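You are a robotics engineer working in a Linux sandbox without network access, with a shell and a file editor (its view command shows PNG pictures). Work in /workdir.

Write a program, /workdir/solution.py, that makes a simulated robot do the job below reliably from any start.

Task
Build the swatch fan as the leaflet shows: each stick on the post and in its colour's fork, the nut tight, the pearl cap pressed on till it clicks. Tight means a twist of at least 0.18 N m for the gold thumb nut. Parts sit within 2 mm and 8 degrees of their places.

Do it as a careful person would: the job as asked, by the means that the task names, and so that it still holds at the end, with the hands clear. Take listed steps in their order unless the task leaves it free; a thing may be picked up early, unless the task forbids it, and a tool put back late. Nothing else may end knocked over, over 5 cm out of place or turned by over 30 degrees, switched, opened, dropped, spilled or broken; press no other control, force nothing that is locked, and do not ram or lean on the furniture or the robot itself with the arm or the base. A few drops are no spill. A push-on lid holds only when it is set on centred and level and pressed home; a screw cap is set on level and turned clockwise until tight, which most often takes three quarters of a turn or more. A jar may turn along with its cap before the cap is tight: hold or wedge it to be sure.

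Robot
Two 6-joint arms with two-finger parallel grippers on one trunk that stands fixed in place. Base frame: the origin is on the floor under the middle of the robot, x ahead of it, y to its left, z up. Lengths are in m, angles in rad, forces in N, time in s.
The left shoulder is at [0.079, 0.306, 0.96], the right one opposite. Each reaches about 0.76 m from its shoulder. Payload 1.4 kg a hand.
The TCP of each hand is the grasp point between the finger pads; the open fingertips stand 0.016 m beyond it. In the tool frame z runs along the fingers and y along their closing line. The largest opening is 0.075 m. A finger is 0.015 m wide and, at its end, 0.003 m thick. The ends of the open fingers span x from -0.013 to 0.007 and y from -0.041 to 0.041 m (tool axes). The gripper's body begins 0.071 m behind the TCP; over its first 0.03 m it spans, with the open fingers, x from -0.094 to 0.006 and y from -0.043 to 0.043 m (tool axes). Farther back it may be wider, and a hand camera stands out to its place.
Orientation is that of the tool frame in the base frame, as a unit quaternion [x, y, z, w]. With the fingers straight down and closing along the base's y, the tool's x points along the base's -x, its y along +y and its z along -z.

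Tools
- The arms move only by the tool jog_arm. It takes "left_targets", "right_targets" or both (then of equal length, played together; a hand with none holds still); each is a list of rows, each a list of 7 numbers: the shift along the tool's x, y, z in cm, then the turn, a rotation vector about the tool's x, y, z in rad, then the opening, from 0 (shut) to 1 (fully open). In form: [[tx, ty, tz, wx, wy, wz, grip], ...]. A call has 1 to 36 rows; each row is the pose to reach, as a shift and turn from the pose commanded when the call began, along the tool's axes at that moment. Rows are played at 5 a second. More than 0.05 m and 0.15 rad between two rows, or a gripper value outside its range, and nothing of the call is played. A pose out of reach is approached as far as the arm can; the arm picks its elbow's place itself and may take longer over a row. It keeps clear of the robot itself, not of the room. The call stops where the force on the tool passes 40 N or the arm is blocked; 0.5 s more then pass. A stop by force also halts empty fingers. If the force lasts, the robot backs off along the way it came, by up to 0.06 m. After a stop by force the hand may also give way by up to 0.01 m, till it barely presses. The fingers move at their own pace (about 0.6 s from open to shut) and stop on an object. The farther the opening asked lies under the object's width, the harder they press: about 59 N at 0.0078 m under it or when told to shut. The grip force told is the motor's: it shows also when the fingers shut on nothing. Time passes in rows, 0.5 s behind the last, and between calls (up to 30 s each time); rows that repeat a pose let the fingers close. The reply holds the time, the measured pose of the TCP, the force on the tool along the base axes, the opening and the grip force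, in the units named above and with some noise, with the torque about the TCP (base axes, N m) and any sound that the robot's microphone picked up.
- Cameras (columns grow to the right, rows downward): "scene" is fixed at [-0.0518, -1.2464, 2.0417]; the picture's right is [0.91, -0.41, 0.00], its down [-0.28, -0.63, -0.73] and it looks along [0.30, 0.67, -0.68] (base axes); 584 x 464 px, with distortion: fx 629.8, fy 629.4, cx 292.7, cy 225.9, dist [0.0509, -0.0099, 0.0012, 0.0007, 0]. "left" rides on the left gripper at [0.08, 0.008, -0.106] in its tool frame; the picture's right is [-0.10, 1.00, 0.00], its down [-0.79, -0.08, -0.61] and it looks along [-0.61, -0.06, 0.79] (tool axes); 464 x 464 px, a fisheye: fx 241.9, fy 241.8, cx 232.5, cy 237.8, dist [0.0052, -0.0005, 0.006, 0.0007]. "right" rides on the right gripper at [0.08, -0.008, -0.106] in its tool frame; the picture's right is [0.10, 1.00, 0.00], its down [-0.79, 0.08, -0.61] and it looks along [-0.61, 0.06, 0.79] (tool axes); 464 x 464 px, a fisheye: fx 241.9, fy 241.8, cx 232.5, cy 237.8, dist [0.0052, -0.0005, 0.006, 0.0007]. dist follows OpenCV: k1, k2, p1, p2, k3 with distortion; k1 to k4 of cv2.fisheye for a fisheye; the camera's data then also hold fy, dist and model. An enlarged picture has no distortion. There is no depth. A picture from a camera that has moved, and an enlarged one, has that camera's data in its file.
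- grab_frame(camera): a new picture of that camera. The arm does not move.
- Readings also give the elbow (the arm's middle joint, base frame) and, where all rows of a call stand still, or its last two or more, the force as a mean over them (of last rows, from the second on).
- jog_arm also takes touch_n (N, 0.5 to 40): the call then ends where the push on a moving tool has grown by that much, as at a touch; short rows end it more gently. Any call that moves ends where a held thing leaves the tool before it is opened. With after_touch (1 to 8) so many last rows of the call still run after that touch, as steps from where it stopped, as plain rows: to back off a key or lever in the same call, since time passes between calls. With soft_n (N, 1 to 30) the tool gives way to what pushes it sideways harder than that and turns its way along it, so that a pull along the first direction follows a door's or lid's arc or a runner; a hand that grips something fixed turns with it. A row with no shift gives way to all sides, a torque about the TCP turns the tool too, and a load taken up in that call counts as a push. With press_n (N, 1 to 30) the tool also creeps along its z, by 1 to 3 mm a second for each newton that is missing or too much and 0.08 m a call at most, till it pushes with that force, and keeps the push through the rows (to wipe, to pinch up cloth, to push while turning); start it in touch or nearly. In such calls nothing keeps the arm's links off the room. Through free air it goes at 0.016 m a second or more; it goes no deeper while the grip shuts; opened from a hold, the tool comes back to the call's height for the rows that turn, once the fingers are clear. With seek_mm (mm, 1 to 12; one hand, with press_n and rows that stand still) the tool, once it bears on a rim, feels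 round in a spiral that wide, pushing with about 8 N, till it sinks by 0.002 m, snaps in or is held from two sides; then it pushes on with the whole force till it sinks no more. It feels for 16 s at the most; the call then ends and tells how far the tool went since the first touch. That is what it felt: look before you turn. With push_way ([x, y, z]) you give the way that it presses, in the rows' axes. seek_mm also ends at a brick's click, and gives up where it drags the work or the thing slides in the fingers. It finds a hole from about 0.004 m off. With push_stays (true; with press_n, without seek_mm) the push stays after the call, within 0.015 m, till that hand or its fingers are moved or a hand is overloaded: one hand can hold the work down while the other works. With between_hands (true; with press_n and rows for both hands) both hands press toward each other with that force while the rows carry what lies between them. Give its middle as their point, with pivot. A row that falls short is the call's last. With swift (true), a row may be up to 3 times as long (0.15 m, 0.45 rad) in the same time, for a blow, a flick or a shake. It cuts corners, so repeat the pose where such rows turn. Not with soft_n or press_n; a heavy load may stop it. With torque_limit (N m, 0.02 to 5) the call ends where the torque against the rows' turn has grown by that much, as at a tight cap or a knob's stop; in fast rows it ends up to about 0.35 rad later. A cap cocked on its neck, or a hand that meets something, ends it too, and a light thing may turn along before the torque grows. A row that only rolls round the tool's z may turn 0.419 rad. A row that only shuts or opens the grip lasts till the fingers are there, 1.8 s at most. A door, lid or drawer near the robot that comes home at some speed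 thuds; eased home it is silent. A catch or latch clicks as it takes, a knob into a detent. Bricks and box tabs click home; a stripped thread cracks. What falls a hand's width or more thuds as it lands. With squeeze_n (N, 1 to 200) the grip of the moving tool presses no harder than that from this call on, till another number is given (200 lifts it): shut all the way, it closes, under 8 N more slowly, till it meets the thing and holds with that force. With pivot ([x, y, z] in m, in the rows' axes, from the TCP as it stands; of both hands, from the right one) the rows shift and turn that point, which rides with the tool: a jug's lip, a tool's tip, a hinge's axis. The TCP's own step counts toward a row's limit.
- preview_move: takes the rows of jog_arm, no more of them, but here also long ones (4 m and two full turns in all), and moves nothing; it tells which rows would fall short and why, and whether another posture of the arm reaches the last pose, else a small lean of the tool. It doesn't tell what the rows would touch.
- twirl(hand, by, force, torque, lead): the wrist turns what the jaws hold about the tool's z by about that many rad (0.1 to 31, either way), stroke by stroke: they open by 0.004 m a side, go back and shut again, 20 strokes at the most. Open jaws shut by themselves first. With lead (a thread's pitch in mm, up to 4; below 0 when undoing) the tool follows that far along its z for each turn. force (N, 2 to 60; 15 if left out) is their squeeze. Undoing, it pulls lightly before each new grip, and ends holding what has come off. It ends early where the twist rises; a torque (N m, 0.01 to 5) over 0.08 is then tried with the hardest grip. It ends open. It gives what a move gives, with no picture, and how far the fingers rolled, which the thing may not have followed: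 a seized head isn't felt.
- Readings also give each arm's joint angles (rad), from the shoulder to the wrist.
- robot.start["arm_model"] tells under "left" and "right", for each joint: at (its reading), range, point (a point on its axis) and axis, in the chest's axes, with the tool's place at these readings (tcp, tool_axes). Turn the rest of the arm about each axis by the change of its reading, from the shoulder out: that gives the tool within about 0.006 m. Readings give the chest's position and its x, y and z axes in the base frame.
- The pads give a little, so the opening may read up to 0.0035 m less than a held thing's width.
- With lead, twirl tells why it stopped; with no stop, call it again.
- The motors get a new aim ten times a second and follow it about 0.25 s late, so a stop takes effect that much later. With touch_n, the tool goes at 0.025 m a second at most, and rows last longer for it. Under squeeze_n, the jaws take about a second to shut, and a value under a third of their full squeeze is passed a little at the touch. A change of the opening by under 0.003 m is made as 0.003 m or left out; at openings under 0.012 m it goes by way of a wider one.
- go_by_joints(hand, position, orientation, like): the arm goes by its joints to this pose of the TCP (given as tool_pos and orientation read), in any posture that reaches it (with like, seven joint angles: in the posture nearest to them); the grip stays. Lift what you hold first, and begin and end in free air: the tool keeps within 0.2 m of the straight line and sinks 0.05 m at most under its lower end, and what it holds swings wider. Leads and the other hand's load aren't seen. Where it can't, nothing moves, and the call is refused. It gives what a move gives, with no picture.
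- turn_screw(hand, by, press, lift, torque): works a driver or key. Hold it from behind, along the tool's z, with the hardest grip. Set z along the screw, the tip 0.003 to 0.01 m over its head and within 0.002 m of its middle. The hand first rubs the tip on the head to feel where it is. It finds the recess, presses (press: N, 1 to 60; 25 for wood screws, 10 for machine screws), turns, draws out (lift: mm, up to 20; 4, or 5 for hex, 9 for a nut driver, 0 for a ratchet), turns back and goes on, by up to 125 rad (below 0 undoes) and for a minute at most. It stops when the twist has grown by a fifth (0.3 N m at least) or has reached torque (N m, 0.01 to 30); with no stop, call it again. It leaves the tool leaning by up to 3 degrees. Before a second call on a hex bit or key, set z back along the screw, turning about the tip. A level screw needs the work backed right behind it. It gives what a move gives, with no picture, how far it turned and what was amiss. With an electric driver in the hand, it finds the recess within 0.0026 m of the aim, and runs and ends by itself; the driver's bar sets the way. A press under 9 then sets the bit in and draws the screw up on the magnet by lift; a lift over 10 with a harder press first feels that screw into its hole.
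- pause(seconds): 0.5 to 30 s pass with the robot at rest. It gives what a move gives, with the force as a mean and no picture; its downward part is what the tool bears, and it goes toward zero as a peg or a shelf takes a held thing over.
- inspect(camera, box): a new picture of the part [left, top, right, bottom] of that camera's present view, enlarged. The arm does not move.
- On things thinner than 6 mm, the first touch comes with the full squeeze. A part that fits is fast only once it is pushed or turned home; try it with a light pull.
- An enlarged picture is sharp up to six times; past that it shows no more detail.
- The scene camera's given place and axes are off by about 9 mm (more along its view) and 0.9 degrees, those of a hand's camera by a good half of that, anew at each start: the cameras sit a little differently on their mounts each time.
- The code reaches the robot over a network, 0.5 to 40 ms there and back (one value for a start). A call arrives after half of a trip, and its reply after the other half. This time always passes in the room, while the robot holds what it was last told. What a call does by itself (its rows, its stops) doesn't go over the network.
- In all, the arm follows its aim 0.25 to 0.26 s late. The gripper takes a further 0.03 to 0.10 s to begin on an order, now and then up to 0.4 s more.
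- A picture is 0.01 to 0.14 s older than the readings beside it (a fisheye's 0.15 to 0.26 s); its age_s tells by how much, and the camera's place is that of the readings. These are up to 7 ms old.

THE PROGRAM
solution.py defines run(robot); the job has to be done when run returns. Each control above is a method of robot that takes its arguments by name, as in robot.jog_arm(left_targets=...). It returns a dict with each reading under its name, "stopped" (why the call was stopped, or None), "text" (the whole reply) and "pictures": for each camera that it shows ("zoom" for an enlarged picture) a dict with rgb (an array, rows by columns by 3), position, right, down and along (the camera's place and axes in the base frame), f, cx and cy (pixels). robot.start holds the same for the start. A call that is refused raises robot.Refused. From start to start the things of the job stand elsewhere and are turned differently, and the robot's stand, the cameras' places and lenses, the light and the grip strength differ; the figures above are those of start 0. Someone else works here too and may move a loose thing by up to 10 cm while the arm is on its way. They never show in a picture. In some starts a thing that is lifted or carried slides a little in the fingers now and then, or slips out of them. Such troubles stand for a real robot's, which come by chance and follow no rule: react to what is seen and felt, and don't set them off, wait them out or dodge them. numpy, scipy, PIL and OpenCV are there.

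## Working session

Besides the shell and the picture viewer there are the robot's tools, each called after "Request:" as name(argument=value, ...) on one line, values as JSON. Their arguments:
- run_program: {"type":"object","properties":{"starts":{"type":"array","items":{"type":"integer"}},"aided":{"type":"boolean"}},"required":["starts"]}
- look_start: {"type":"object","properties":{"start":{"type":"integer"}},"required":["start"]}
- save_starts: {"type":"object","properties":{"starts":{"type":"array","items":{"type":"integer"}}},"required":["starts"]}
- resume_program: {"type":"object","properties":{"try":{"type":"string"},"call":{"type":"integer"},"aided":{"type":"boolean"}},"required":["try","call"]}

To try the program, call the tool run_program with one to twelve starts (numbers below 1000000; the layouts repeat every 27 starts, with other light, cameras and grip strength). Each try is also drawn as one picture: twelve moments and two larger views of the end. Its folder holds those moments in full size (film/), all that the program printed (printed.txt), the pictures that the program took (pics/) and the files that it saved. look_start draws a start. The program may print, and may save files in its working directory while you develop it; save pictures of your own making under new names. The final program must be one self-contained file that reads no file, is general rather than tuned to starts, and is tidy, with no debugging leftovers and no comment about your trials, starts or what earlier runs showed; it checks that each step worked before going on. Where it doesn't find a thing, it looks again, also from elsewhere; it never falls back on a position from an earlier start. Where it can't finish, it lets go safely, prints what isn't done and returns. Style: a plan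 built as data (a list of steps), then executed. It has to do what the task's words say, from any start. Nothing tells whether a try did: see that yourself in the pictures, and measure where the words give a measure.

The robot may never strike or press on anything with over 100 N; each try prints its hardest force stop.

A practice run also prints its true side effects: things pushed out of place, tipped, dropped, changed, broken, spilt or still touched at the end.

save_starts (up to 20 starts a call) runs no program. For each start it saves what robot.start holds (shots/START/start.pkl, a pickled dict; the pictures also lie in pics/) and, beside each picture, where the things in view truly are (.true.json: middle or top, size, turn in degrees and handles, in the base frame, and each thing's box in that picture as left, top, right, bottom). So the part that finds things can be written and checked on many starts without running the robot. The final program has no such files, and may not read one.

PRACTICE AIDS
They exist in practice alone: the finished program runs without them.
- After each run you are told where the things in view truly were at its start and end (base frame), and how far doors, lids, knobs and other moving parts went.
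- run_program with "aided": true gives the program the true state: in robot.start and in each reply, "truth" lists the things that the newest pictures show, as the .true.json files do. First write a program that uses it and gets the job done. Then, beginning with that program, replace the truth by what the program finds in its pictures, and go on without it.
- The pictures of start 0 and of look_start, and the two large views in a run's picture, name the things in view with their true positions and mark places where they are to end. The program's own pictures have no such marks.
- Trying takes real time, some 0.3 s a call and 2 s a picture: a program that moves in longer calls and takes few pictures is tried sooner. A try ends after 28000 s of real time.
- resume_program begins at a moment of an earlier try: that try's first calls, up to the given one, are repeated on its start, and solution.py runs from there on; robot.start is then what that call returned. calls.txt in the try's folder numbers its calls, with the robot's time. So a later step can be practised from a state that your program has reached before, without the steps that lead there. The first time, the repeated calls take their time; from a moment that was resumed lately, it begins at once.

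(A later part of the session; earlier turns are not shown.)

```bash
cd /workdir; cat src/40_models.py
```

```text
# ---------------------------------------------------------------- the kit

NAMES = ["red", "orange", "yellow", "green", "teal", "blue", "purple", "pink", "white", "black"]
COLOURS = np.array([[175, 30, 45], [222, 108, 40], [212, 182, 35], [55, 147, 65], [40, 142, 135],
                    [45, 82, 175], [105, 46, 150], [213, 112, 153], [212, 212, 212], [30, 30, 33]], float)
WHITE = np.full(3, 205.0)
PLATE = np.array([92.0, 92.0, 102.0])
BRIGHTER = np.array([50.0, 55.0, 65.0])

STAND_RADIUS = 102 * MM
PLATE_TOP = 10 * MM
COLLAR_TOP = 22 * MM
SLEEVE_TOP = 45 * MM
PIN_TOP = 76 * MM
PRONG = 5 * MM
FORKS = (189 - 22 * np.arange(10)) * DEG
STICK_THICK = 2 * MM
STICK_WIDE = 11 * MM
STICK_ENDS = (-10 * MM, 124 * MM)
ON_RAILS = TABLE + 22 * MM
BOARD_TOP = TABLE + 8 * MM


def seat(number):
    """A stick's place on the stand.  Its frame is on its top, amid the ring, with x toward the nail."""
    return turn("z", FORKS[number], (0, 0, COLLAR_TOP + STICK_THICK * (number + 1)))


def finger_model(width):
    """The outline of both fingers' ends, in the tool's frame."""
    dark, pad, parts = np.full(3, -70.0), width / 2 / MM, []
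    for side in (-1, 1):
        parts.append(straight((7, side * (pad + 3.1), 14), (7, side * (pad + 6.2), -6), 14, (0, side, 0), dark))
        parts.append(straight((7, side * (pad + 1.3), 15.9), (7, side * (pad + 2.2), 15.9), 4, (0, 0, 1), dark, 2))
    return lambda eye: np.vstack(parts)


def stick_edges(number, eye):
    ring = circle((0, 0, 0), 10 * MM, 32, BRIGHTER)
    parts = [ring[ring[:, 3] < 0.7], circle((0, 0, 0), 6 * MM, 20, -BRIGHTER)]
    parts[1][:, 3:6] *= -1
    parts[1][:, 9:12] *= -1
    plain = NAMES[number] == "white"
    for side in (-1, 1):
        end = 92 if plain else 27
        parts.append(straight((12, side * 5.5, 0), (end, side * 5.5, 0), (end - 7) // 3, (0, side, 0), BRIGHTER))
    outline = np.vstack(parts)
    sight = unit(eye - outline[:, :3])
    wall = (sight * outline[:, 3:6]).sum(1)
    outline[wall > 0, 2] -= STICK_THICK * 0.6
    outline[:, 12] *= np.where(wall > 0.25, 0.3, 1)
    if plain:
        return outline
    paint = COLOURS[number] - WHITE
    stripe = [straight((33, side * 4.5, 0), (91, side * 4.5, 0), 16, (0, side, 0), paint, 0.6) for side in (-1, 1)]
    stripe += [straight((x, -2.5, 0), (x, 2.5, 0), 5, (way, 0, 0), paint) for x, way in ((30, -1), (94, 1))]
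    return np.vstack([outline, *stripe])


def behind_stick(points, eye, pose):
    return behind(points, eye, pose, STICK_ENDS, 7.5 * MM) | behind(points, eye, pose, (-11 * MM, 11 * MM), 11 * MM)


def stick_model(number):
    return lambda eye: stick_edges(number, eye)


def stick_blobs(number):
    """A stick as a coarse search sees it: a bar with a ring."""
    ring = circle((0, 0, 0), 10.5 * MM, 16, BRIGHTER)
    parts = [ring[ring[:, 3] < 0.7], circle((0, 0, 0), 5.5 * MM, 8, -BRIGHTER)]
    paint = BRIGHTER if NAMES[number] == "white" else COLOURS[number] - 0.7 * GREY
    for side in (-1, 1):
        parts.append(straight((13, side * 5.5, 0), (26, side * 5.5, 0), 3, (0, side, 0), BRIGHTER))
        parts.append(straight((36, side * 5, 0), (88, side * 5, 0), 8, (0, side, 0), paint))
    if NAMES[number] != "white":
        parts.append(straight((30, -2, 0), (30, 2, 0), 4, (-1, 0, 0), COLOURS[number] - WHITE))
    return lambda eye: np.vstack(parts)


def plate_edges():
    """The dots and the lettering."""
    top, ink = PLATE_TOP / MM, WHITE - PLATE
    parts = [circle(72 * MM * heading(angle) + (0, 0, PLATE_TOP), 5 * MM, 14, colour - PLATE)
             for angle, colour in zip(FORKS, COLOURS)]
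    for x, way in ((-38.8, -1), (-36.9, 1), (-32.2, -1), (-27.2, 1), (-23.7, -1), (17.6, 1), (21.5, -1)):
        parts.append(straight((x, -61, top), (x, -63, top), 3, (way, 0, 0), ink))
    for x in (-34.5, -6, 19, 28, 35.5):
        for y, way in ((-57.7, 1), (-66.3, -1)):
            parts.append(straight((x - 1, y, top), (x + 1, y, top), 2, (0, way, 0), ink))
    return np.vstack(parts)


def stand_model(laid, held=None, coarse=False):
    """The stand with so many sticks on it; held is the pose, on the stand, of a stick that hides some of it."""
    rim = circle((0, 0, PLATE_TOP - 1.5 * MM), STAND_RADIUS + 0.2 * MM, 100, PLATE - GREY, 0.6)
    bare = np.vstack([plate_edges()[:140] if coarse else plate_edges(), rim])
    covers = [seat(number) for number in range(laid)] + ([] if held is None else [held])

    def model(eye):
        parts = [bare]
        for number in range(laid):
            part = placed(seat(number), stick_blobs(number)(eye) if coarse
                          else stick_edges(number, carry(inv(seat(number)), eye)))
            part[:, 12] *= 0.5 if coarse else 0.05
            parts.append(part[norm(part[:, :2]) > 28 * MM])
        found = np.vstack(parts)
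        hidden = ((eye - found[:, :3])[:, :2] * found[:, 3:5]).sum(1) > 20 * MM
        hidden &= norm(found[:, :2]) > STAND_RADIUS - MM
        for pose in covers:
            hidden |= behind_stick(found[:, :3], eye, pose)
        for number in range(10):
            for drop in (-2 * MM, 5 * MM, 11 * MM):
                hidden |= (found[:, 2] < COLLAR_TOP) & behind(
                    found[:, :3], eye, raised(seat(number), -drop), (85 * MM, 98 * MM), 11 * MM)
        return found[~hidden]

    return model


def likeness(image, colour):
    """How much each pixel has this colour, whatever the shade that it lies in."""
    seen, wanted = np.log(image + 12), np.log(np.asarray(colour) + 12)
    tint, wanted_tint = seen - seen.mean(-1, keepdims=True), wanted - wanted.mean()
    light = seen.mean(-1) - wanted.mean()
    strength = norm(wanted_tint)
    if strength < 0.15:
        lit = (light + 0.9) / 0.2 if wanted.mean() > 5 else (0.65 - light) / 0.3
        return np.clip(lit, 0, 1) * np.exp(-(norm(tint) / 0.25) ** 2)
    along = tint @ wanted_tint / strength ** 2
    across = norm(tint - along[..., None] * wanted_tint)
    return np.clip((along - 0.45) / 0.25, 0, 1) * np.exp(-(across / (0.08 + 0.17 * strength)) ** 2 - light ** 2)


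def pale_lines(image, cells):
    """How much each pixel belongs to something white that is narrower than so many cells."""
    light = np.log(image.min(-1) + 12).astype(np.float32)
    proud = cv2.morphologyEx(light, cv2.MORPH_TOPHAT, cv2.getStructuringElement(cv2.MORPH_ELLIPSE, (cells, cells)))
    return np.clip((proud - 0.05) / 0.15, 0, 1) * likeness(image, WHITE)


WORK_X, WORK_Y = (0.26, 0.76), (-0.62, 0.62)


def stand_guesses(view):
    """Places in the picture that hold a dark disc of the stand's size."""
    area = Area(WORK_X, WORK_Y, 5 * MM)
    image, shown = view.plan_view(area, TABLE + PLATE_TOP)
    light = np.log(image.mean(-1) / GREY + 0.02)
    dark = np.exp(-((light + 0.55) / 0.35) ** 2) * np.exp(-(image.std(-1) / image.mean(-1).clip(1) / 0.15) ** 2)
    radius = np.hypot(*area.kernel_points(0.13))
    disc, around = radius < 0.095, (radius > 0.108) & (radius < 0.13)
    score = sum(sign * correlate(dark * shown, part) / np.maximum(correlate(shown, part), 0.6 * part.sum())
                for sign, part in ((1, disc), (-1, around)))
    return [place for place, cell in area.peaks(score, 3, 0.08) if score[cell] > 0.12]


def stick_guesses(view, number, count=5):
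    """Poses in the picture that look like this stick, best first, with their scores."""
    area = Area(WORK_X, (max(view.eye[1] - 0.33, WORK_Y[0]), min(view.eye[1] + 0.33, WORK_Y[1])), 2.5 * MM)
    image, shown = view.plan_view(area, ON_RAILS - 5 * MM)
    white = pale_lines(image, 9) * shown
    paint = white if NAMES[number] == "white" else likeness(image, COLOURS[number]) * shown
    xs, ys = area.kernel_points(0.075)
    angles, scores = np.arange(0, 360, 6) * DEG, []
    for angle in angles:
        along = xs * np.cos(angle) + ys * np.sin(angle) + 57 * MM
        across = np.abs(ys * np.cos(angle) - xs * np.sin(angle))
        ring = np.hypot(along, across)
        stripe, flank = ((along > 0.033) & (along < 0.12) & (across >= a) & (across < b)
                         for a, b in ((0, 0.004), (0.01, 0.016)))
        neck = ((ring > 0.0065) & (ring < 0.0095)) | ((along > 0.007) & (along < 0.027) & (across < 0.004))
        beside = (ring < 0.004) | ((along > -0.016) & (along < 0.027) & (ring > 0.013) & (across < 0.016)
                                   & ((across > 0.009) | (along < 0)))
        painted = correlate(paint, stripe / stripe.sum() - flank / flank.sum())
        ringed = correlate(white, neck / neck.sum() - beside / beside.sum())
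        scores.append(np.maximum(painted, 0) * (0.25 + np.clip(ringed, -0.2, 0.75)))
    scores = np.array(scores)
    return [(turn("z", angles[scores[:, i, j].argmax()], (*place, ON_RAILS - 5 * MM)) @ shift(-57 * MM),
             scores[:, i, j].max()) for place, (i, j) in area.peaks(scores.max(0), count, 0.025)]


def fit_stand(view, pose, laid, reach, held=None, slack=(1.5, 0.3)):
    """The stand, sought up to so many mm from a pose; slack is the doubt in height (mm) and level (degrees)."""
    level = turn("z", yaw_of(pose), (*pose[:2, 3], TABLE))
    holding = None if held is None else inv(level) @ held
    if reach > 3:
        rough = stand_model(laid, holding, coarse=True)
        heights = span(2 * slack[0], 6) if slack[0] > 3 else [0]
        pose = search(view, rough, level, nudges(span(reach, max(2, reach / 6)), heights, span(0.7 * reach, 2)), 3 * MM)[0]
        pose = search(view, rough, pose, nudges(span(3, 1), span(3, 3), span(2, 1)), 2 * MM)[0]
        holding = None if held is None else inv(pose) @ held
    level = turn("z", yaw_of(pose), (*pose[:2, 3], TABLE))
    return refine([view], stand_model(laid, holding), pose, spread(10, *slack, 6), 2.5 * MM, level)


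def find_stand(view, laid, slack):
    """The best fit of the stand anywhere in the picture, or None."""
    fits = []
    for place in stand_guesses(view):
        offsets = nudges(span(12, 4), span(slack[0], 12), np.arange(0, 360, 4))
        pose = search(view, stand_model(laid, coarse=True), shift(*place, TABLE), offsets, 3 * MM)[0]
        fits.append(fit_stand(view, pose, laid, 10, slack=slack))
        if is_stand(fits[-1]):
            return fits[-1]
    return None


def is_stand(fit):
    return fit.support > 0.62 and fit.count > 55


def fit_stick(view, number, pose, reach, slack=(2, 1)):
    """A stick, sought up to so many mm from a pose; slack is the doubt in height (mm) and level (degrees)."""
    expected = pose
    if reach > 2:
        heights = span(1.5 * slack[0], 5)
        middle = shift(57 * MM)
        for offsets, depth in ((nudges(span(reach, 2), heights, span(min(reach, 12), 2)), 2.2 * MM),
                               (nudges(span(2, 1), span(slack[0] / 2, 2.5), span(2, 1)), 1.5 * MM)):
            pose = search(view, stick_blobs(number), pose, untwist(middle @ twist(offsets) @ inv(middle)), depth)[0]
        expected = raised(pose, expected[2, 3] - pose[2, 3])
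    fit = refine([view], stick_model(number), pose, spread(10, *slack, 8), 1.8 * MM, expected)
    return fit if looks_like_stick(view, number, fit.pose) else fit._replace(support=0.0)


def looks_like_stick(view, number, pose):
    """Whether the stripe has its colour."""
    def colours(points):
        points = carry(pose, points)
        return sample(view.image, view.pixels(points[view.sees(points)]))

    stripe = colours(grid(np.arange(35, 92, 4), [-1.5, 1.5], [0]) * MM)
    return len(stripe) >= 6 and likeness(stripe, COLOURS[number]).mean() > 0.3


def is_stick(fit):
    return fit.support > 0.66 and fit.count > 40


def find_stick(views, number):
    """This stick anywhere in the pictures: the view and the fit, or None."""
    guesses = [(score, view, pose) for view in views for pose, score in stick_guesses(view, number) if score > 0.1]
    found = []
    for score, view, pose in sorted(guesses, key=lambda guess: -guess[0]):
        fit = fit_stick(view, number, pose, 10, (12, 3))
        if is_stick(fit) and (NAMES[number] != "white" or fit.support > 0.84):
            found.append((view, fit))
            if fit.support > 0.84 and fit.count > 70:
                return view, fit
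    return max(found, key=lambda pair: pair[1].support * pair[1].count ** 0.3, default=None)


def clutter(views, stand):
    """The points of the table, but for the stand, on which something lies."""
    area = Area((TABLE_FRONT + 0.015, 0.75), (-0.45, 0.45), 3 * MM)
    points = area.points(TABLE + 4 * MM)
    seen, bare = np.zeros(points.shape[:2], bool), np.zeros(points.shape[:2], bool)
    for view in views:
        image, shown = view.plan_view(area, TABLE + 4 * MM)
        for height, radius in ((0, 0.112), (0.025, 0.108), (0.047, 0.108), (0.065, 0.015), (0.08, 0.015)):
            crossing = points + (view.eye - points) * height / (view.eye[2] - TABLE)
            shown &= norm(crossing[..., :2] - stand[:2, 3]) > radius
        light = blur(np.log(image + 12), 0.8)
        tinted = norm(light - light.mean(-1, keepdims=True)) > 0.13
        rough = np.abs(light.mean(-1) - blur(light.mean(-1), 3)) > 0.085
        shown = ndimage.binary_erosion(shown, iterations=2)
        seen |= shown
        bare |= shown & ~ndimage.binary_dilation(tinted | rough)
    return points[ndimage.binary_erosion(seen & ~bare)][:, :2]
```

```bash
cd /workdir; cat src/60_job.py; cat src/90_dev.py; cat dev/lib.py; cat tools/pics.py
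```

```text
# ---------------------------------------------------------------- the job

PITCHES = np.arange(12, 37, 4) * DEG


def stick_grip(pitch):
    """The tool's pose on a stick, in the stick's frame."""
    height = TIP * np.cos(pitch) + 7 * MM * np.sin(pitch) - 5.8 * MM
    return downward(np.stack([61 * MM - height * np.tan(pitch), 0 * height, height], -1), 0 * pitch, pitch)


def watching(arm, target, yaw, pitch, distance):
    """The tool pose from which the camera has the target in clear view, ahead of the fingers."""
    pose = downward(target, yaw, pitch)
    sight = arm.mount[:3, 3] + np.multiply.outer(distance, [-0.2, 0, 0.98])
    return pose @ frame(np.eye(3), -sight)


class Job:
    def __init__(self, robot):
        self.robot = robot
        self.arms = [Arm(robot, "left"), Arm(robot, "right")]
        self.calibration = Calibration(self.arms)
        self.stand = None
        self.stand_key = 0
        self.laid = 0
        self.sticks = {}
        self.surveys = []
        self.obstacles = np.zeros((0, 2))

    def use(self, arm):
        """Gets the other arm out of this one's way."""
        for other in self.arms:
            if other is not arm:
                other.park()
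        return arm

    # ------------------------------------------------------------ looking

    def survey(self, arm, number=0):
        """A picture from high over the table; each number looks from elsewhere."""
        x, y, yaw, pitch = ((0.42, 0.24, -8, 20), (0.42, 0.1, -30, 20), (0.36, 0.36, 10, 12),
                            (0.47, 0.25, 0, 32), (0.33, 0.12, -20, 5))[number]
        if abs(y) < 0.2:
            self.use(arm)
        arm.travel(downward((x, y * arm.sign, TABLE + 0.205), yaw * DEG * arm.sign, pitch * DEG), FULL_OPENING)
        return arm.look()

    def learn_hands(self):
        """Finds out where each camera sits on its hand, from the fingertips."""
        for arm in self.arms:
            best = None
            for yaw, pitch in ((20, 0), (-25, -5), (50, 5), (0, 15)):
                arm.travel(downward((0.3, 0.38 * arm.sign, TABLE + 0.19), yaw * DEG * arm.sign, pitch * DEG),
                           FULL_OPENING)
                view = arm.look(carry(arm.pose, (7 * MM, 0, 6 * MM)), 0.125)
                model = finger_model(view.width)
                pose = search(view, model, view.tool, nudges(span(14, 1.4), span(14, 1.4)), 1.2 * MM, False)[0]
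                fit = refine([view], model, pose, spread(5, 5, 0.5, 0.5), 2 * MM, view.tool, False)
                note('fingers', arm.side, fit.support, untwist(inv(view.tool) @ fit.pose) * [1e3, 1e3, 1e3, 57, 57, 57])
                if best is None or fit.support > best[1].support:
                    best = view, fit
                if fit.support > 0.93:
                    break
            view, fit = best
            if fit.support < 0.7:
                raise Trouble(f"the {arm.side} camera does not show the fingertips")
            arm.mount = inv(fit.pose) @ view.camera @ inv(view.aside)
            doubt = inv(fit.information + np.diag(spread(5, 5, 0.5, 0.5) ** -2)) + np.diag(spread(0.3, 0.3, 0, 0) ** 2)
            arm.mount_weight = np.linalg.cholesky(inv(doubt)).T
            self.surveys.append(self.survey(arm))
            self.surveys[-1].balance()

    def seek_stand(self, slack, views=()):
        """Looks for the stand all over the table."""
        def pictures():
            yield from views
            for number in (1, 0, 3, 4, 2):
                for arm in self.arms:
                    yield self.survey(arm, number)

        for view in pictures():
            fit = find_stand(view, self.laid, slack)
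            if fit:
                self.stand_key += 1
                self.saw_stand(view, fit)
                return
        raise Trouble("the stand is nowhere to be seen")

    def saw_stand(self, view, fit, steady=False):
        """Takes in a sighting of the stand; unless it is known to be steady, it may have moved."""
        key = ("stand", self.stand_key)
        if not steady:
            self.stand_key += 1
            key = ("stand", self.stand_key)
        self.calibration.add(view, fit, key, TABLE)
        self.stand = fit.pose

    def look_at_stand(self, arm):
        """Finds the stand afresh."""
        middle = self.stand[:3, 3]
        tries = grid(span(60, 20), [0, 10, 20, 30, 40], [0.23, 0.27, 0.31])
        poses = watching(arm, middle, arm.chain.bearing(middle) + tries[:, 0] * DEG, tries[:, 1] * DEG, tries[:, 2])
        fine = (arm.room(poses) > 0.05) & (poses[:, 2, 3] > TRAVEL)
        if fine.any():
            self.use(arm).travel(poses[fine][(gap(arm.pose, poses[fine]) ** 2 @ [30, 30, 100, 1, 1, 1]).argmin()])
        view = arm.look()
        fit = fit_stand(view, self.stand, self.laid, 14)
        if is_stand(fit):
            self.saw_stand(view, fit)
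        else:
            self.seek_stand((4, 1), [view])

    def calibrate(self):
        """Shows each arm the stand from several postures."""
        self.seek_stand((15, 3), self.surveys)
        for arm in self.arms:
            self.use(arm)
            middle = np.r_[self.stand[:2, 3], TABLE]
            tries = grid(span(100, 20), [-10, 0, 10, 20, 30, 40], [0.24, 0.28, 0.33])
            poses = watching(arm, middle, arm.chain.bearing(middle) + tries[:, 0] * DEG, tries[:, 1] * DEG, tries[:, 2])
            joints, room = arm.solve(poses)
            backs = carry(poses, [(-0.1, 0, -0.08)])[:, 0]
            fine = np.flatnonzero((room > 0.15) & (poses[:, 2, 3] > TRAVEL + 25 * MM) & (backs[:, 0] < middle[0] + 0.07))
            if not len(fine):
                raise Trouble(f"the {arm.side} arm cannot get a view of the stand")
            chosen = [fine[norm(joints[fine] - arm.joints).argmin()]]
            while len(chosen) < 7:
                chosen.append(fine[norm((joints[fine, None] - joints[chosen]) * [2, 2, 2, 2, 2, 1]).min(1).argmax()])
            for done, index in enumerate(chosen[:1] + sorted(chosen[1:])):
                arm.travel(poses[index])
                view = arm.look()
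                expected = self.calibration.places[("stand", self.stand_key)]
                fit = fit_stand(view, expected, 0, 12, slack=(8, 2)) if done > 1 else None
                if not fit or not is_stand(fit):
                    fit = find_stand(view, 0, (15, 3))
                if fit:
                    off = untwist(inv(expected) @ fit.pose)
                    note('cal', arm.side, round(fit.support, 2), fit.count, off * [1e3, 1e3, 1e3, 57, 57, 57])
                    self.saw_stand(view, fit, norm(off[:2]) < (12 if done > 1 else 45) * MM and abs(off[5]) < 9 * DEG)
                    self.calibration.solve()
        self.stand = self.calibration.places[("stand", self.stand_key)]
        note('errors', [np.degrees(a.errors[:6]).round(1) for a in self.arms], [a.errors[6:10] for a in self.arms], self.stand[:3, 3])

    def find_sticks(self):
        """Notes where the sticks lie, and what else is in the stand's way."""
        for number in range(10):
            found = find_stick(self.surveys, number)
            if found:
                self.saw_stick(number, *found)
        self.calibration.solve()
        for number in self.sticks:
            self.sticks[number] = self.calibration.places.get(("stick", number), self.sticks[number])
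        self.obstacles = clutter(self.surveys, self.stand)
        note('sticks', {k: (carry(p, [.057, 0, 0]).round(4).tolist(), round(yaw_of(p) / DEG)) for k, p in self.sticks.items()})

    def saw_stick(self, number, view, fit):
        self.sticks[number] = fit.pose
        if abs(fit.pose[2, 3] - ON_RAILS) < 9 * MM and tilt_of(fit.pose) < 4 * DEG:
            key = ("stick", number)
            known = self.calibration.places.get(key)
            if known is not None and norm(gap(known, fit.pose)[:2]) > 5 * MM:
                key = ("stick", number, len(self.calibration.sightings))
            self.calibration.add(view, fit, key, ON_RAILS)

    def seek_stick(self, number, views=()):
        """Looks for a stick all over the table."""
        def pictures():
            yield from views
            last = self.sticks.get(number)
            for survey in range(5):
                for arm in self.arms if last is None or last[1, 3] > 0 else self.arms[::-1]:
                    yield self.survey(self.use(arm), survey)

        for view in pictures():
            found = find_stick([view], number)
            if found:
                self.sticks[number] = found[1].pose
                return
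        raise Trouble(f"the {NAMES[number]} stick is nowhere to be seen")

    # ------------------------------------------------------------ the stand

    def free_place(self, arms):
        """The place, near to these arms, to which the stand can slide without touching anything."""
        now = self.stand[:2, 3]
        places = grid(np.arange(TABLE_FRONT + 0.11, 0.56, 0.006), span(0.18, 0.006))
        things = np.vstack([self.obstacles, [[9, 9]]])
        clear = cKDTree(things).query(now + np.linspace(0.2, 1, 9)[:, None, None] * (places - now))[0]
        cost = np.max([norm(places - arm.chain.points[0, :2]) for arm in arms], 0) + 0.1 * norm(places - now)
        cost += 3 * np.maximum(STAND_RADIUS + 28 * MM - clear[-1], 0)
        cost += 10 * np.maximum(STAND_RADIUS + 12 * MM - clear.min(0), 0)
        return places[cost.argmin()]

    def stick_options(self, number):
        """The arms and pitches with which this stick can be picked up, and the room that they leave."""
        options = []
        for arm in self.arms:
            grips = self.sticks[number] @ stick_grip(PITCHES)
            room = np.minimum(arm.room(grips), arm.room(raised(grips, 55 * MM)) + 0.03)
            options += [(arm, pitch, left) for pitch, left in zip(PITCHES, room) if left > 0.04]
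        return options

    @staticmethod
    def laying_room(arm, number, grip, stands):
        grips = stands @ seat(number) @ grip
        return np.minimum(arm.room(grips), arm.room(raised(grips, (68 - 2 * number) * MM)) + 0.03)

    def best_option(self, number, stands):
        """For each pose of the stand: the merit of the best way to lay this stick, and that way."""
        options = self.stick_options(number)
        if not options:
            raise Trouble(f"the {NAMES[number]} stick is out of reach")
        merits = np.array([np.minimum(self.laying_room(arm, number, stick_grip(pitch), stands), 0.3)
                           + min(room, 0.15) - 0.15 - 0.15 * (pitch - PITCHES[0]) for arm, pitch, room in options])
        return merits.max(0), [options[i][:2] for i in merits.argmax(0)]

    def face_stand(self, numbers):
        """Slides and turns the stand so that the arms reach the forks of these sticks."""
        numbers = [number for number in numbers if number >= self.laid]
        for number in numbers:
            if number not in self.sticks:
                self.seek_stick(number)
        place = self.free_place(self.arms)
        if norm(place - self.stand[:2, 3]) < 20 * MM:
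            place = self.stand[:2, 3]
        turns = span(175, 7) * DEG
        stands = turn("z", yaw_of(self.stand) + turns, (*place, TABLE))
        merits = np.minimum.accumulate([self.best_option(number, stands)[0] for number in numbers])
        merit = next((row for row in merits[::-1] if row.max() > 0.03), merits[0])
        merit = ndimage.minimum_filter1d(merit, 3, mode="wrap") + merit - 0.02 * np.abs(turns)
        note('face', place, round(yaw_of(stands[merit.argmax()]) / DEG), merits[:, merit.argmax()])
        self.move_stand(stands[merit.argmax()])

    def move_stand(self, goal):
        """Takes the stand by its post and slides it to the goal."""
        for _ in range(7):
            way = gap(self.stand, goal)
            note('stand off', way[:2] * 1e3, round(way[5] / DEG))
            if norm(way[:2]) < 12 * MM and abs(way[5]) < 6 * DEG:
                return
            height = TABLE + COLLAR_TOP + STICK_THICK * self.laid + 5 * MM
            tries = grid(span(110, 10) * DEG, np.arange(0, 36, 7) * DEG, np.linspace(0, 1, 7))
            best = None
            for arm in self.arms:
                yaw, pitch, part = arm.chain.bearing(self.stand[:3, 3]) + tries[:, 0], tries[:, 1], tries[:, 2]
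                lift = np.outer(TIP * np.cos(pitch) + 7 * MM * np.sin(pitch), [0, 0, 1])
                ends = [downward(np.r_[self.stand[:2, 3] + t * way[:2], height] + lift, yaw + t * part * way[5], pitch)
                        for t in (0, 0.5, 1)]
                room = np.min([arm.room(pose) for pose in ends + [raised(ends[i], 65 * MM) for i in (0, 2)]], 0)
                roll = arm.solve(ends[2])[0][:, 5] - arm.solve(ends[0])[0][:, 5]
                merit = part * abs(way[5]) + np.minimum(room, 0.2) - 0.3 * pitch
                merit[(room < 0.04) | (np.abs(roll) > part * abs(way[5]) + 1)] = -np.inf
                if best is None or merit.max() > best[0]:
                    best = merit.max(), arm, ends[0][merit.argmax()], ends[2][merit.argmax()], part[merit.argmax()]
            merit, arm, start, end, part = best
            if not np.isfinite(merit):
                raise Trouble("the stand is out of reach")
            self.use(arm).travel(raised(start, 65 * MM), 50 * MM)
            view = arm.look()
            fit = fit_stand(view, self.stand, self.laid, 12)
            if not is_stand(fit) or norm(gap(self.stand, fit.pose)[:2]) > 12 * MM:
                self.look_at_stand(arm)
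                continue
            start[:3, 3] += gap(self.stand, fit.pose)[:3]
            self.saw_stand(view, fit)
            arm.settle(start)
            arm.grip(0)
            if arm.width > 2 * MM:
                count = int(max(norm(way[:2]) / 0.012, part * abs(way[5]) / 0.1)) + 1
                parts = np.arange(1, count + 1) / count
                places = start[:3, 3] + np.outer(parts, end[:3, 3] - start[:3, 3]) + (0, 0, 3 * MM)
                path = arm.follow(turn("z", parts * part * way[5], places) @ frame(start[:3, :3]))
                arm.go(arm.calmed(path))
                self.stand = turn("z", yaw_of(self.stand) + part * way[5], (*arm.pose[:2, 3], TABLE))
            arm.grip(45 * MM)
            self.look_at_stand(arm)
        raise Trouble("the stand does not go where it should")

    # ------------------------------------------------------------ the sticks

    def pick_stick(self, number):
        """Picks the stick up; returns the arm that holds it and its pose in the hand."""
        if number not in self.sticks:
            self.seek_stick(number)
        for _ in range(5):
            merit, option = self.best_option(number, self.stand[None])
            if merit[0] < 0:
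                self.face_stand(range(number, 5 if number < 5 else 10))
                continue
            (arm, pitch), known = option[0], self.sticks[number]
            self.use(arm).travel(raised(known @ stick_grip(pitch), 45 * MM), 32 * MM)
            view = arm.look()
            fit = fit_stick(view, number, known, 8, (3, 1))
            note('hover', number, arm.side, round(pitch / DEG), round(fit.support, 2), untwist(inv(known) @ fit.pose) * [1e3, 1e3, 1e3, 57, 57, 57])
            if not is_stick(fit):
                self.seek_stick(number, [view])
                continue
            self.saw_stick(number, view, fit)
            arm.settle(fit.pose @ stick_grip(pitch))
            for _ in range(3):
                view = arm.look()
                fit = fit_stick(view, number, fit.pose, 3, (1, 0.5))
                off = untwist(inv(fit.pose) @ view.tool @ inv(stick_grip(pitch)))
                off[:3] = carry(inv(fit.pose), view.tool[:3, 3]) - stick_grip(pitch)[:3, 3]
                note('  at grip', round(fit.support, 2), off * [1e3, 1e3, 1e3, 57, 57, 57])
                if not is_stick(fit) or (np.abs(off[:3]) < np.array([2.5, 2, 1.2]) * MM).all():
                    break
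                arm.settle(fit.pose @ stick_grip(pitch))
            if not is_stick(fit):
                arm.rise()
                continue
            arm.grip(0)
            held = inv(view.tool) @ fit.pose
            note('  width', arm.width)
            if abs(arm.width - STICK_WIDE + MM) < 3 * MM:
                arm.move(raised(arm.aimed, 15 * MM), step=6 * MM)
                return arm, held
            arm.grip(32 * MM)
            arm.rise()
        raise Trouble(f"the {NAMES[number]} stick could not be picked up")

    def see_both(self, arm, number, held, reach):
        """One picture of the held stick and the stand.  Returns the stick's pose in the hand and on the stand."""
        if arm.width < 6 * MM:
            raise Trouble(f"the {NAMES[number]} stick slipped out of the fingers")
        view = arm.look()
        stick = fit_stick(view, number, view.tool @ held, min(reach, 6), (1.5, 1.5))
        if not is_stick(stick):
            stick = fit_stick(view, number, view.tool @ held, 16, (6, 8))
        stand = fit_stand(view, self.stand, self.laid, reach, stick.pose)
        if not is_stand(stand):
            stand = fit_stand(view, self.stand, self.laid, 14, stick.pose)
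        note('    see', round(stick.support, 2), round(stand.support, 2), stand.count, 'hand', untwist(inv(view.tool @ held) @ stick.pose) * [1e3, 1e3, 1e3, 57, 57, 57], 'stand', untwist(inv(self.stand) @ stand.pose) * [1e3, 1e3, 1e3, 57, 57, 57])
        if not is_stick(stick):
            raise Trouble(f"the {NAMES[number]} stick is not seen in the hand")
        if not is_stand(stand):
            raise Trouble("the stand is not where it was")
        self.stand = stand.pose
        return inv(view.tool) @ stick.pose, inv(stand.pose @ seat(number)) @ stick.pose

    def lay_stick(self, number):
        arm, held = self.pick_stick(number)
        under = COLLAR_TOP + STICK_THICK * number

        def tool(height):
            return self.stand @ raised(seat(number), height) @ inv(held)

        arm.travel(tool(PIN_TOP + 14 * MM - under))
        held, _ = self.see_both(arm, number, held, 8)
        stages = [(PIN_TOP + 4 * MM - under, 1.8 * MM), (max(SLEEVE_TOP - under, PRONG) + 3 * MM, 0.8 * MM)]
        if stages[-1][0] > PRONG + 6 * MM:
            stages.append((PRONG + 2.5 * MM, 0.9 * MM))
        stages.append((-1.5 * MM, 1.5 * MM))
        for height, tolerance in stages:
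            for _ in range(3):
                arm.settle(tool(height), step=6 * MM)
                held, lying = self.see_both(arm, number, held, 0)
                ring, fork = carry(lying, [(0, 0, 0), (91 * MM, 0, 0)]) - [(0, 0, max(height, 0)), (91 * MM, 0, max(height, 0))]
                note('  stage', round(height * 1e3, 1), 'ring', ring * 1e3, 'fork', fork * 1e3, 'F', arm.reply[arm.side + '_ft_force'])
                if norm(ring[:2]) < tolerance and abs(fork[1]) < tolerance and max(ring[2], fork[2]) < 2.5 * MM:
                    break
        arm.move(tool(0.5 * MM), 17 * MM)
        arm.move(raised(arm.aimed, 20 * MM), step=8 * MM)
        view = arm.look()
        stick = fit_stick(view, number, self.stand @ seat(number), 3, (1.5, 1.5))
        stand = fit_stand(view, self.stand, self.laid, 0, stick.pose)
        note('laid', number, round(stick.support, 2), round(stand.support, 2), carry(inv(stand.pose @ seat(number)) @ stick.pose, [(0, 0, 0), (91 * MM, 0, 0)]).ravel() * 1e3, 't', arm.reply['time'])
        self.saw_stand(view, stand)
        self.calibration.solve(2)
        self.laid += 1


def run(robot):
    job = Job(robot)
    plan = [
        ("find the fingertips", job.learn_hands),
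        ("calibrate the arms", job.calibrate),
        ("find the sticks", job.find_sticks),
        ("bring the stand within reach", job.face_stand, range(5)),
        *[(f"lay the {NAMES[number]} stick", job.lay_stick, number) for number in range(5)],
        ("turn the stand", job.face_stand, range(5, 10)),
        *[(f"lay the {NAMES[number]} stick", job.lay_stick, number) for number in range(5, 10)],
    ]
    for name, step, *arguments in plan:
        step(*arguments)
    for arm in job.arms:
        arm.park()


# ---- dev tail
import pickle, traceback, builtins, time as _time
np.set_printoptions(precision=2, suppress=True, linewidth=220)
_OUT = open('out.txt', 'w'); _LOG = []
def note(*a):
    n = sum(1 for e in _LOG if 'pictures' in e[2] and e[2]['pictures'])
    _OUT.write(f'[{len(_LOG) - 1}/{n - 1}] ' + ' '.join(('%.4g' % x if isinstance(x, float) else str(x)) for x in a) + '\n'); _OUT.flush()
class _Rec:
    def __init__(s, robot): s._r = robot; s.start = robot.start; s.Refused = robot.Refused; _LOG.append(('start', {}, robot.start))
    def __getattr__(s, name):
        def call(**kw):
            try: r = getattr(s._r, name)(**kw)
            except s.Refused as e:
                note('REFUSED', name, e); _LOG.append((name, kw, {'refused': str(e)})); raise
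            _LOG.append((name, kw, r))
            x = [l for l in r.get('text', '').split('\n') if not l.startswith(('left_', 'right_', 'chest', 'time:')) and 'joints allow' not in l and l.strip()]
            if name not in ('grab_frame', 'inspect') and (x or r.get('stopped')): note('   >>', name, r.get('stopped') or '', ' | '.join(x)[:400])
            return r
        return call
_run = run
def run(robot):
    try: _run(_Rec(robot))
    except Exception:
        note(traceback.format_exc()); print(traceback.format_exc()[-300:])
    finally: pickle.dump(_LOG, open('log.pkl', 'wb'))
import glob,pickle,json,sys,time,os
for f in sorted(glob.glob('/workdir/src/[1-8]*.py')): exec(compile(open(f).read(),f,'exec'))
np.set_printoptions(precision=3,suppress=True,linewidth=200)
class Fake:
    def __init__(s,start): s.start=start
def overlay(view,model,pose,scale=2,masked=True,im=None,col=(0,255,0)):
    if im is None: im=cv2.resize(np.clip(view.image,0,255).astype(np.uint8),None,fx=scale,fy=scale,interpolation=cv2.INTER_CUBIC)
    E=visible_edges(view,model,pose,masked)
    for p in view.pixels(carry(pose,E[:,:3])): cv2.circle(im,tuple(np.round(((p+.5)*scale-.5)*8).astype(int)),6,col,-1,cv2.LINE_AA,3)
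    return im
def show(ims,cols=3,name='/workdir/m.png'):
    h=max(i.shape[0] for i in ims); w=max(i.shape[1] for i in ims); ims=[np.pad(i,((0,h-i.shape[0]),(0,w-i.shape[1]),(0,0))) for i in ims]
    while len(ims)%cols: ims.append(0*ims[0])
    cv2.imwrite(name,np.vstack([np.hstack(ims[i:i+cols]) for i in range(0,len(ims),cols)])[:,:,::-1])
def label(im,t): cv2.putText(im,str(t),(3,14),0,.5,(255,255,0),1,cv2.LINE_AA); return im
def note(*a): print(*a)
class Done(BaseException): pass
class Replay:
    """Answers calls from a recorded run, in order; raises Done at the given call or where the calls differ."""
    class Refused(Exception): pass
    def __init__(s,run,until=10**9):
        s.log=pickle.load(open(f'/workdir/runs/{run}/log.pkl','rb')); s.start=s.log[0][2]; s.i=0; s.until=until
    def __getattr__(s,name):
        def call(**kw):
            s.i+=1
            if s.i>s.until or s.i>=len(s.log) or s.log[s.i][0]!=name: raise Done(f'{s.i} {name}')
            if 'refused' in s.log[s.i][2]: raise s.Refused(s.log[s.i][2]['refused'])
            return s.log[s.i][2]
        return call
def replay(name,until=10**9,quiet=True,own=True):
    """Runs the run's own solution.py on its log; returns its namespace and the frames' locals at the stop."""
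    src=open(f'/workdir/runs/{name}/solution.py').read().split('# ---- dev tail')[0]; ns={'note':(lambda *a:None) if quiet else print,'__name__':'sol'}
    if own: exec(compile(src,'sol','exec'),ns)
    else: ns=globals(); ns['note']=(lambda *a:None) if quiet else print
    try: ns['run'](Replay(name,until))
    except BaseException as e:
        tb=e.__traceback__; loc={}
        if not isinstance(e,Done): import traceback; traceback.print_exc()
        while tb: loc[tb.tb_frame.f_code.co_name]=dict(tb.tb_frame.f_locals); tb=tb.tb_next
        return ns,loc
    return ns,{}
import sys,pickle,numpy as np,cv2
# pics.py RUN COLS SCALE n n n ... [box=l,t,r,b]
L=pickle.load(open(f'/workdir/runs/{sys.argv[1]}/log.pkl','rb')); P=[e for e in L if e[2].get('pictures')]
cols=int(sys.argv[2]); sc=float(sys.argv[3]); box=None; ims=[]
for a in sys.argv[4:]:
    if a.startswith('box='): box=[int(v) for v in a[4:].split(',')]; continue
    im=list(P[int(a)][2]['pictures'].values())[0]['rgb']
    if box: im=im[box[1]:box[3],box[0]:box[2]]
    im=cv2.resize(im,None,fx=sc,fy=sc,interpolation=cv2.INTER_CUBIC if sc>1 else cv2.INTER_AREA); cv2.putText(im,a,(3,14),0,.5,(255,255,0)); ims.append(im)
h=max(i.shape[0] for i in ims); w=max(i.shape[1] for i in ims); ims=[np.pad(i,((0,h-i.shape[0]),(0,w-i.shape[1]),(0,0))) for i in ims]
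while len(ims)%cols: ims.append(0*ims[0])
cv2.imwrite('/workdir/m.png',np.vstack([np.hstack(ims[i:i+cols]) for i in range(0,len(ims),cols)])[:,:,::-1])
```

View /workdir/start0/pics/000_scene.png

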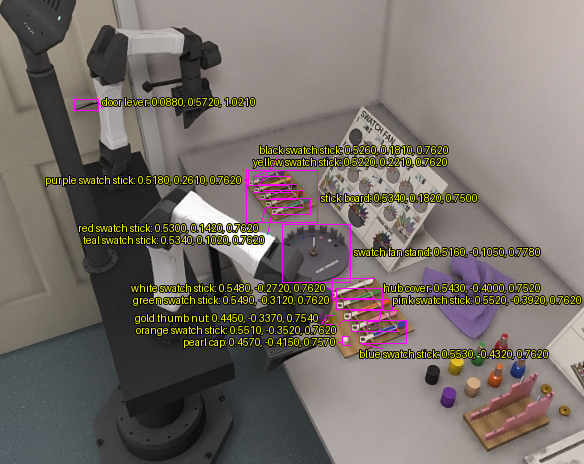

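```bash
cd /workdir; cat runs/012_start6/out.txt | cut -c1-260 | head -80; ls runs/012_start6; cat shots/0/pics/000_scene.true.json | head -c 3000
```

```text
[2/1] fingers left 1 [ 0.65 -0.4   1.41  0.1  -0.25 -0.13]
[6/3] fingers right 0.9773 [-0.79  5.23 -3.01  0.05 -0.21 -0.25]
[21/9] cal left 0.96 202 [11.4   7.87 11.75  3.32 -2.56  1.42]
[23/10] cal left 0.93 219 [ 3.91 -1.43  2.25 -0.78 -0.83  0.09]
[25/11] cal left 0.96 210 [ 0.04  2.24  1.77  0.03 -0.31  0.13]
[27/12] cal left 0.9 204 [0.29 0.72 1.2  0.08 0.01 0.23]
[29/13] cal left 0.88 196 [ 1.96  0.87  2.71 -0.04 -0.35 -0.33]
[32/14] cal right 0.95 187 [-3.12 14.41  1.45  0.09 -0.06 -2.17]
[34/15] cal right 0.91 209 [-3.58 -1.83  4.66 -0.05  1.06  0.42]
[36/16] cal right 0.9 198 [-1.47 -0.67  2.95 -0.18  0.21 -0.76]
[38/17] cal right 0.94 207 [ 0.18  1.33  0.69 -0.12  0.36  0.09]
[40/18] cal right 0.96 175 [ 0.01 -0.42 -3.42  0.11  0.41 -0.09]
[42/19] cal right 0.95 168 [-0.29 -1.97 -2.32 -0.21  0.57 -0.06]
[44/20] cal right 0.98 239 [-2.99  0.9   2.83 -0.43  0.92  0.41]
[44/20] errors [array([-0.6,  0.6,  0.4,  2.5,  2.6,  0.5]), array([ 0.1, -0.3,  0.6, -0.6, -1.8, -2.3])] [array([ 0.01, -0.02, -0.03, -0.03]), array([-0.  ,  0.04, -0.1 ,  0.04])] [ 0.41 -0.01  0.74]
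[44/20] sticks {0: ([0.4345, 0.2058, 0.7534], 0), 1: ([0.4715, -0.2624, 0.753], 0), 2: ([0.4312, 0.2886, 0.762], 1), 3: ([0.4724, -0.2215, 0.752], -1), 4: ([0.4344, 0.1651, 0.7535], 0), 5: ([0.4666, -0.3422, 0.762], -1), 6: ([0.4312, 0.3281, 0.762], 0), 7: ([0
[44/20] face [ 0.41 -0.01] -131 [0.3  0.28 0.28 0.28 0.28]
[44/20] stand off [0. 0.] -28
[54/22] stand off [0.51 2.91] -6
[56/23] hover 0 left 12 0.94 [-1.4   1.43  3.72  0.01 -0.3   0.45]
[58/24]   at grip 0.88 [-0.12  1.62 -2.45  0.08 -0.38  0.11]
[60/25]   at grip 0.92 [ 0.2   0.7  -0.58  0.15 -0.13  0.03]
[61/25]   width 0.0099
[65/26]     see 0.92 0.73 132 hand [-0.51  0.34  1.08 -0.05  0.48  0.09] stand [-1.46 -4.57 -2.56 -0.39  0.1  -0.09]
[67/27]     see 0.93 0.77 139 hand [-0.2   0.    0.62  0.    0.29  0.04] stand [-0.43 -0.01  0.51  0.03  0.02  0.1 ]
[67/27]   stage 58 ring [-1.08  1.41 -1.17] fork [-1.08  1.17 -1.67] F [0.1, 0.5, 0.7]
[69/28]     see 0.96 0.7 124 hand [-0.19  0.02  0.7   0.2   0.29 -0.  ] stand [-0.07 -0.09 -0.31 -0.03 -0.02  0.02]
[69/28]   stage 26 ring [-1.4   0.19  2.18] fork [-1.4   0.01  1.38] F [0.1, 0.2, -0.4]
[71/29]     see 0.91 0.69 121 hand [-0.12  0.03  0.37  0.3   0.14 -0.  ] stand [ 0.69 -0.16  0.35 -0.09 -0.   -0.08]
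[71/29]   stage 26 ring [-0.36  1.03 -0.41] fork [-0.36  1.06 -0.91] F [-0.6, 1.0, -0.2]
[73/30]     see 0.92 0.74 128 hand [-0.04 -0.03  0.01  0.2   0.02 -0.01] stand [-0.56  0.15 -0.17  0.03 -0.01 -0.02]
[73/30]   stage 26 ring [-0.34 -0.16  1.5 ] fork [-0.34 -0.29  1.39] F [0.6, -0.2, -0.4]
[75/31]     see 0.84 0.69 118 hand [-0.1   0.04  0.27  0.22  0.09  0.01] stand [-0.34  0.45  0.25  0.01 -0.01  0.04]
[75/31]   stage 7.5 ring [ 0.12  0.24 -0.51] fork [ 0.12  0.28 -0.72] F [-0.5, -0.6, -0.2]
[77/32]     see 0.8 0.71 119 hand [ 0.02 -0.03 -0.13  0.2  -0.07  0.06] stand [ 0.69  0.05 -0.17 -0.02  0.04  0.01]
[77/32]   stage -1.5 ring [ 0.06 -0.4   1.73] fork [ 0.06 -0.59  1.5 ] F [1.1, 0.1, 1.3]
[80/33] laid 0 0.89 0.72 [ 0.02  0.25 -0.78 90.99 -0.12  1.44] t 160.2
[84/34] hover 1 right 20 1 [-3.13  1.7   3.55 -0.15  0.27 -0.71]
[86/35]   at grip 0 [-0.94 -0.23 -0.3   0.07 -0.08  0.17]
[89/36] hover 1 right 20 0.98 [ 0.17 -0.07  0.09 -0.17  0.16 -0.  ]
[91/37]   at grip 0 [-0.61 -0.73 -0.29 -0.07  0.09  0.07]
[94/38] hover 1 right 20 0.99 [ 0.18 -0.34  0.41 -0.17  0.1   0.03]
[96/39]   at grip 0 [-0.32 -0.42 -0.8   0.24  0.01  0.16]
[99/40] hover 1 right 20 0.98 [-0.42  0.03  0.56 -0.15  0.07  0.06]
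[101/41]   at grip 0 [-0.86 -0.43 -0.53  0.09 -0.18  0.19]
[104/42] hover 1 right 20 0.99 [-0.19  0.08  0.24 -0.13  0.16 -0.  ]
[106/43]   at grip 0 [-0.83 -0.1  -0.88 -0.07  0.05  0.17]
[107/43] Traceback (most recent call last):
  File "solution.py", line 1341, in run
    try: _run(_Rec(robot))
         ~~~~^^^^^^^^^^^^^
  File "solution.py", line 1315, in run
    step(*arguments)
    ~~~~^^^^^^^^^^^^
  File "solution.py", line 1272, in lay_stick
    arm, held = self.pick_stick(number)
                ~~~~~~~~~~~~~~~^^^^^^^^
  File "solution.py", line 1250, in pick_stick
    raise Trouble(f"the {NAMES[number]} stick could not be picked up")
<run_path>.Trouble: the orange stick could not be picked up

calls.txt
film
film.png
log.pkl
out.txt
pics
printed.txt
solution.py
{"time_s": 0.0, "things": [{"name": "swatch fan stand", "centre": [0.516, -0.105, 0.778], "size": [0.204, 0.204, 0.076], "yaw": 12.0, "tilt": 0, "foot_top_z": [0.74, 0.816], "box": [282, 224, 350, 282]}, {"name": "red swatch stick", "centre": [0.53, 0.142, 0.762], "size": [0.02, 0.134, 0.005], "yaw": -84.0, "tilt": 0, "foot_top_z": [0.76, 0.765], "box": [265, 190, 303, 207]}, {"name": "orange swatch stick", "centre": [0.551, -0.352, 0.762], "size": [0.02, 0.134, 0.005], "yaw": -88.0, "tilt": 0, "foot_top_z": [0.76, 0.765], "box": [343, 299, 389, 320]}, {"name": "yellow swatch stick", "centre": [0.522, 0.221, 0.762], "size": [0.02, 0.134, 0.005], "yaw": -84.0, "tilt": 0, "foot_top_z": [0.76, 0.765], "box": [253, 176, 291, 192]}, {"name": "green swatch stick", "centre": [0.549, -0.312, 0.762], "size": [0.02, 0.134, 0.005], "yaw": -88.0, "tilt": 0, "foot_top_z": [0.76, 0.765], "box": [336, 288, 382, 309]}, {"name": "teal swatch stick", "centre": [0.534, 0.102, 0.762], "size": [0.02, 0.134, 0.005], "yaw": -84.0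, "tilt": 0, "foot_top_z": [0.76, 0.765], "box": [271, 198, 310, 214]}, {"name": "blue swatch stick", "centre": [0.553, -0.432, 0.762], "size": [0.02, 0.134, 0.005], "yaw": -88.0, "tilt": 0, "foot_top_z": [0.76, 0.765], "box": [359, 320, 406, 343]}, {"name": "purple swatch stick", "centre": [0.518, 0.261, 0.762], "size": [0.02, 0.134, 0.005], "yaw": -84.0, "tilt": 0, "foot_top_z": [0.76, 0.765], "box": [248, 170, 285, 185]}, {"name": "pink swatch stick", "centre": [0.552, -0.392, 0.762], "size": [0.02, 0.134, 0.005], "yaw": -88.0, "tilt": 0, "foot_top_z": [0.76, 0.765], "box": [351, 310, 397, 331]}, {"name": "white swatch stick", "centre": [0.548, -0.272, 0.762], "size": [0.02, 0.134, 0.005], "yaw": -88.0, "tilt": 0, "foot_top_z": [0.76, 0.765], "box": [332, 278, 373, 298]}, {"name": "black swatch stick", "centre": [0.526, 0.181, 0.762], "size": [0.02, 0.134, 0.005], "yaw": -84.0, "tilt": 0, "foot_top_z": [0.76, 0.765], "box": [259, 184, 297, 199]}, {"name": "hub cover", "centre": [0.543, -0.4, 0.752], "size": [0.032, 0.032, 0.008], "yaw": 86.0, "tilt": 0, "foot_top_z": [0.748, 0.756], "box": [367, 321, 379, 331]}, {"name": "gold thumb nut", "centre": [0.445, -0.337, 0.754], "size": [0.026, 0.026, 0.013], "yaw": 62.0, "tilt": 0, "foot_top_z": [0.748, 0.761], "box": [325, 315, 333, 324]}, {"name": "pearl cap", "centre": [0.457, -0.415, 0.757], "size": [0.017, 0.017, 0.018], "yaw": -88.0, "tilt": 0, "foot_top_z": [0.748, 0.766], "box": [342, 336, 349, 345]}, {"name": "door lever", "centre": [0.088, 0.572, 1.021], "handles": [[0.058, 0.494, 1.022]], "moves": "turns", "axis": [0.0, -1.0, 0.0], "pivot": [0.128, 0.552, 1.02], "now": -0.0, "shut_open": [0.0, 40.0], "box": [74, 99, 98, 110]}, {"name": "stick board", "centre": [0.534, 0.182, 0.75], "size": [0.2, 0.15, 0.02], "yaw":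 -84.0, "tilt": 0, "foot_top_z": [0.74, 0.76], "box": [246, 170, 317, 222]}]}
```

```bash
cd /workdir; cat runs/012_start1/out.txt | cut -c1-220 | sed -n 14,50p; ls runs/011_start1 runs/010_start19 runs/007_start1; cat runs/011_start1/printed.txt | head -40; grep -n "def run" -A60 runs/011_start1/solution.py | tail -75
```

```text
[36/17] cal right 0.91 195 [ 1.09  0.59  0.71  0.02 -0.11 -0.26]
[38/18] cal right 0.87 159 [-2.03  1.94 -0.08 -0.04  0.51  0.17]
[38/18] errors [array([ 1.4, -1.2, -0.5,  0.3, -0.2, -2.7]), array([-2. , -0.4,  1. ,  4.2, -0.9, -2.2])] [array([-0.03, -0.06, -0.11, -0.13]), array([-0.01,  0.02,  0.01,  0.01])] [ 0.53 -0.04  0.74]
[38/18] sticks {0: ([0.5335, 0.1549, 0.762], -1), 1: ([0.5498, -0.3278, 0.762], -21), 2: ([0.5332, 0.238, 0.762], 2), 3: ([0.5649, -0.2908, 0.762], -21), 4: ([0.5334, 0.1147, 0.762], -2), 5: ([0.5184, -0.4036, 0.762], -2
[38/18] face [ 0.39 -0.01] -135 [0.3  0.29 0.29 0.29 0.29]
[38/18] stand off [-138.22   36.63] -35
[47/20] stand off [-26.94  11.41] -13
[57/22] stand off [-1.05 15.59] 3
[66/24] stand off [-1.64 15.89] 3
[75/26] stand off [-0.97 15.54] 3
[84/28] stand off [-0.85 15.17] 3
[93/30] stand off [-1.01 14.93] 3
[102/32] Traceback (most recent call last):
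  File "solution.py", line 1341, in run
    try: _run(_Rec(robot))
         ~~~~^^^^^^^^^^^^^
  File "solution.py", line 1315, in run
    step(*arguments)
    ~~~~^^^^^^^^^^^^
  File "solution.py", line 1162, in face_stand
    self.move_stand(stands[merit.argmax()])
    ~~~~~~~~~~~~~~~^^^^^^^^^^^^^^^^^^^^^^^^
  File "solution.py", line 1207, in move_stand
    raise Trouble("the stand does not go where it should")
<run_path>.Trouble: the stand does not go where it should

runs/007_start1:
b0.png
b1.png
b2.png
b3.png
b4.png
b5.png
b6.png
b7.png
b8.png
b9.png
c0.png
calls.txt
film
film.png
log.pkl
pics
printed.txt
solution.py

runs/010_start19:
calls.txt
film
film.png
g0.png
g1.png
g2.png
h0.png
h1.png
h2.png
i0.png
i1.png
i2.png
log.pkl
out.txt
pics
printed.txt
s_blue.png
s_gold.png
s_pear.png
s_swat.png
solution.py

runs/011_start1:
calls.txt
film
film.png
log.pkl
out.txt
pics
printed.txt
rec.pkl
solution.py
126:def run(robot):
127-    try: exp(robot)
128-    finally: pickle.dump(LOG,open('log.pkl','wb'))
129-def reachable(A,G,m=0.06):
130-    q=A.kin.ik(G)
131-    return q is not None and (q>A.kin.range[:,0]+m).all() and (q<A.kin.range[:,1]-m).all() and q[2]>0.55
132-def pick_pose(A,p,yaw,p0=0):
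133-    for pit in range(p0,46,5):
134-        G=T(down(yaw,rad(pit)),p)
135-        if reachable(A,G): return G
136-def campose(A):
137-    p=A.robot.start['pictures'][A.h]; r=A.robot.start
138-    c=Cam(p); M0=T(Rot.from_quat(r[A.h+'_orientation']).as_matrix(),r[A.h+'_tool_pos'])
139-    return c, A.pose()@np.linalg.inv(M0)@c.pose
140-def zoom(A,name,P,half):
141-    c,M=campose(A); uv=c.proj(P,M); uv=np.clip(uv,half,463-half)
142-    return A.pic(name,[int(uv[0]-half),int(uv[1]-half),int(uv[0]+half),int(uv[1]+half)])
143-def radial(A,p): return np.arctan2(p[1]-(0.3 if A.h=='left' else -0.3),p[0]-0.06)
144-def uvec(a): return np.array([np.cos(a),np.sin(a),0])
145-def exp(robot):
146-    R=Arm(robot,'right'); R.jmove(T(down(rad(10)),[0.46,-0.2,0.86]),hold=1,g=.2)
147-    q0=R.kin.ik(R.cmd,R.q()); rec=[]
148-    def go(qs,tag):
149-        R.play([R.kin.fk(q)[0] for q in qs]); rec.append((tag,qs[-1]-q0,R.q()-q0,R.pose(),R.cmd))
150-    sg=np.array([.5,1,-1,1,1,1])
151-    for a in list(range(0,40,2))+list(range(40,-40,-2))+list(range(-40,1,2)):
152-        go([q0+sg*a*1e-3],'ramp')
153-    rng=np.random.default_rng(0)
154-    for amp,n in ((.03,12),(.02,12),(.012,8),(.02,24)):
155-        for t in range(6):
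156-            d=rng.normal(size=6)*.02; go([q0+d],'kick')
157-            go([q0+sg*amp*(1-k/n)*(-1)**k for k in range(n+1)],f'dither{amp}_{n}')
158-    for amp,n in ((.02,16),(.012,16)):
159-        for t in range(6):
160-            d=rng.normal(size=6)*.02; go([q0+d],'kick')
161-            go([q0+sg*amp*(1-k/n)*np.sin(k*np.pi/2) for k in range(n+1)],f'slow{amp}_{n}')
162-    pickle.dump(rec,open('rec.pkl','wb'))
```

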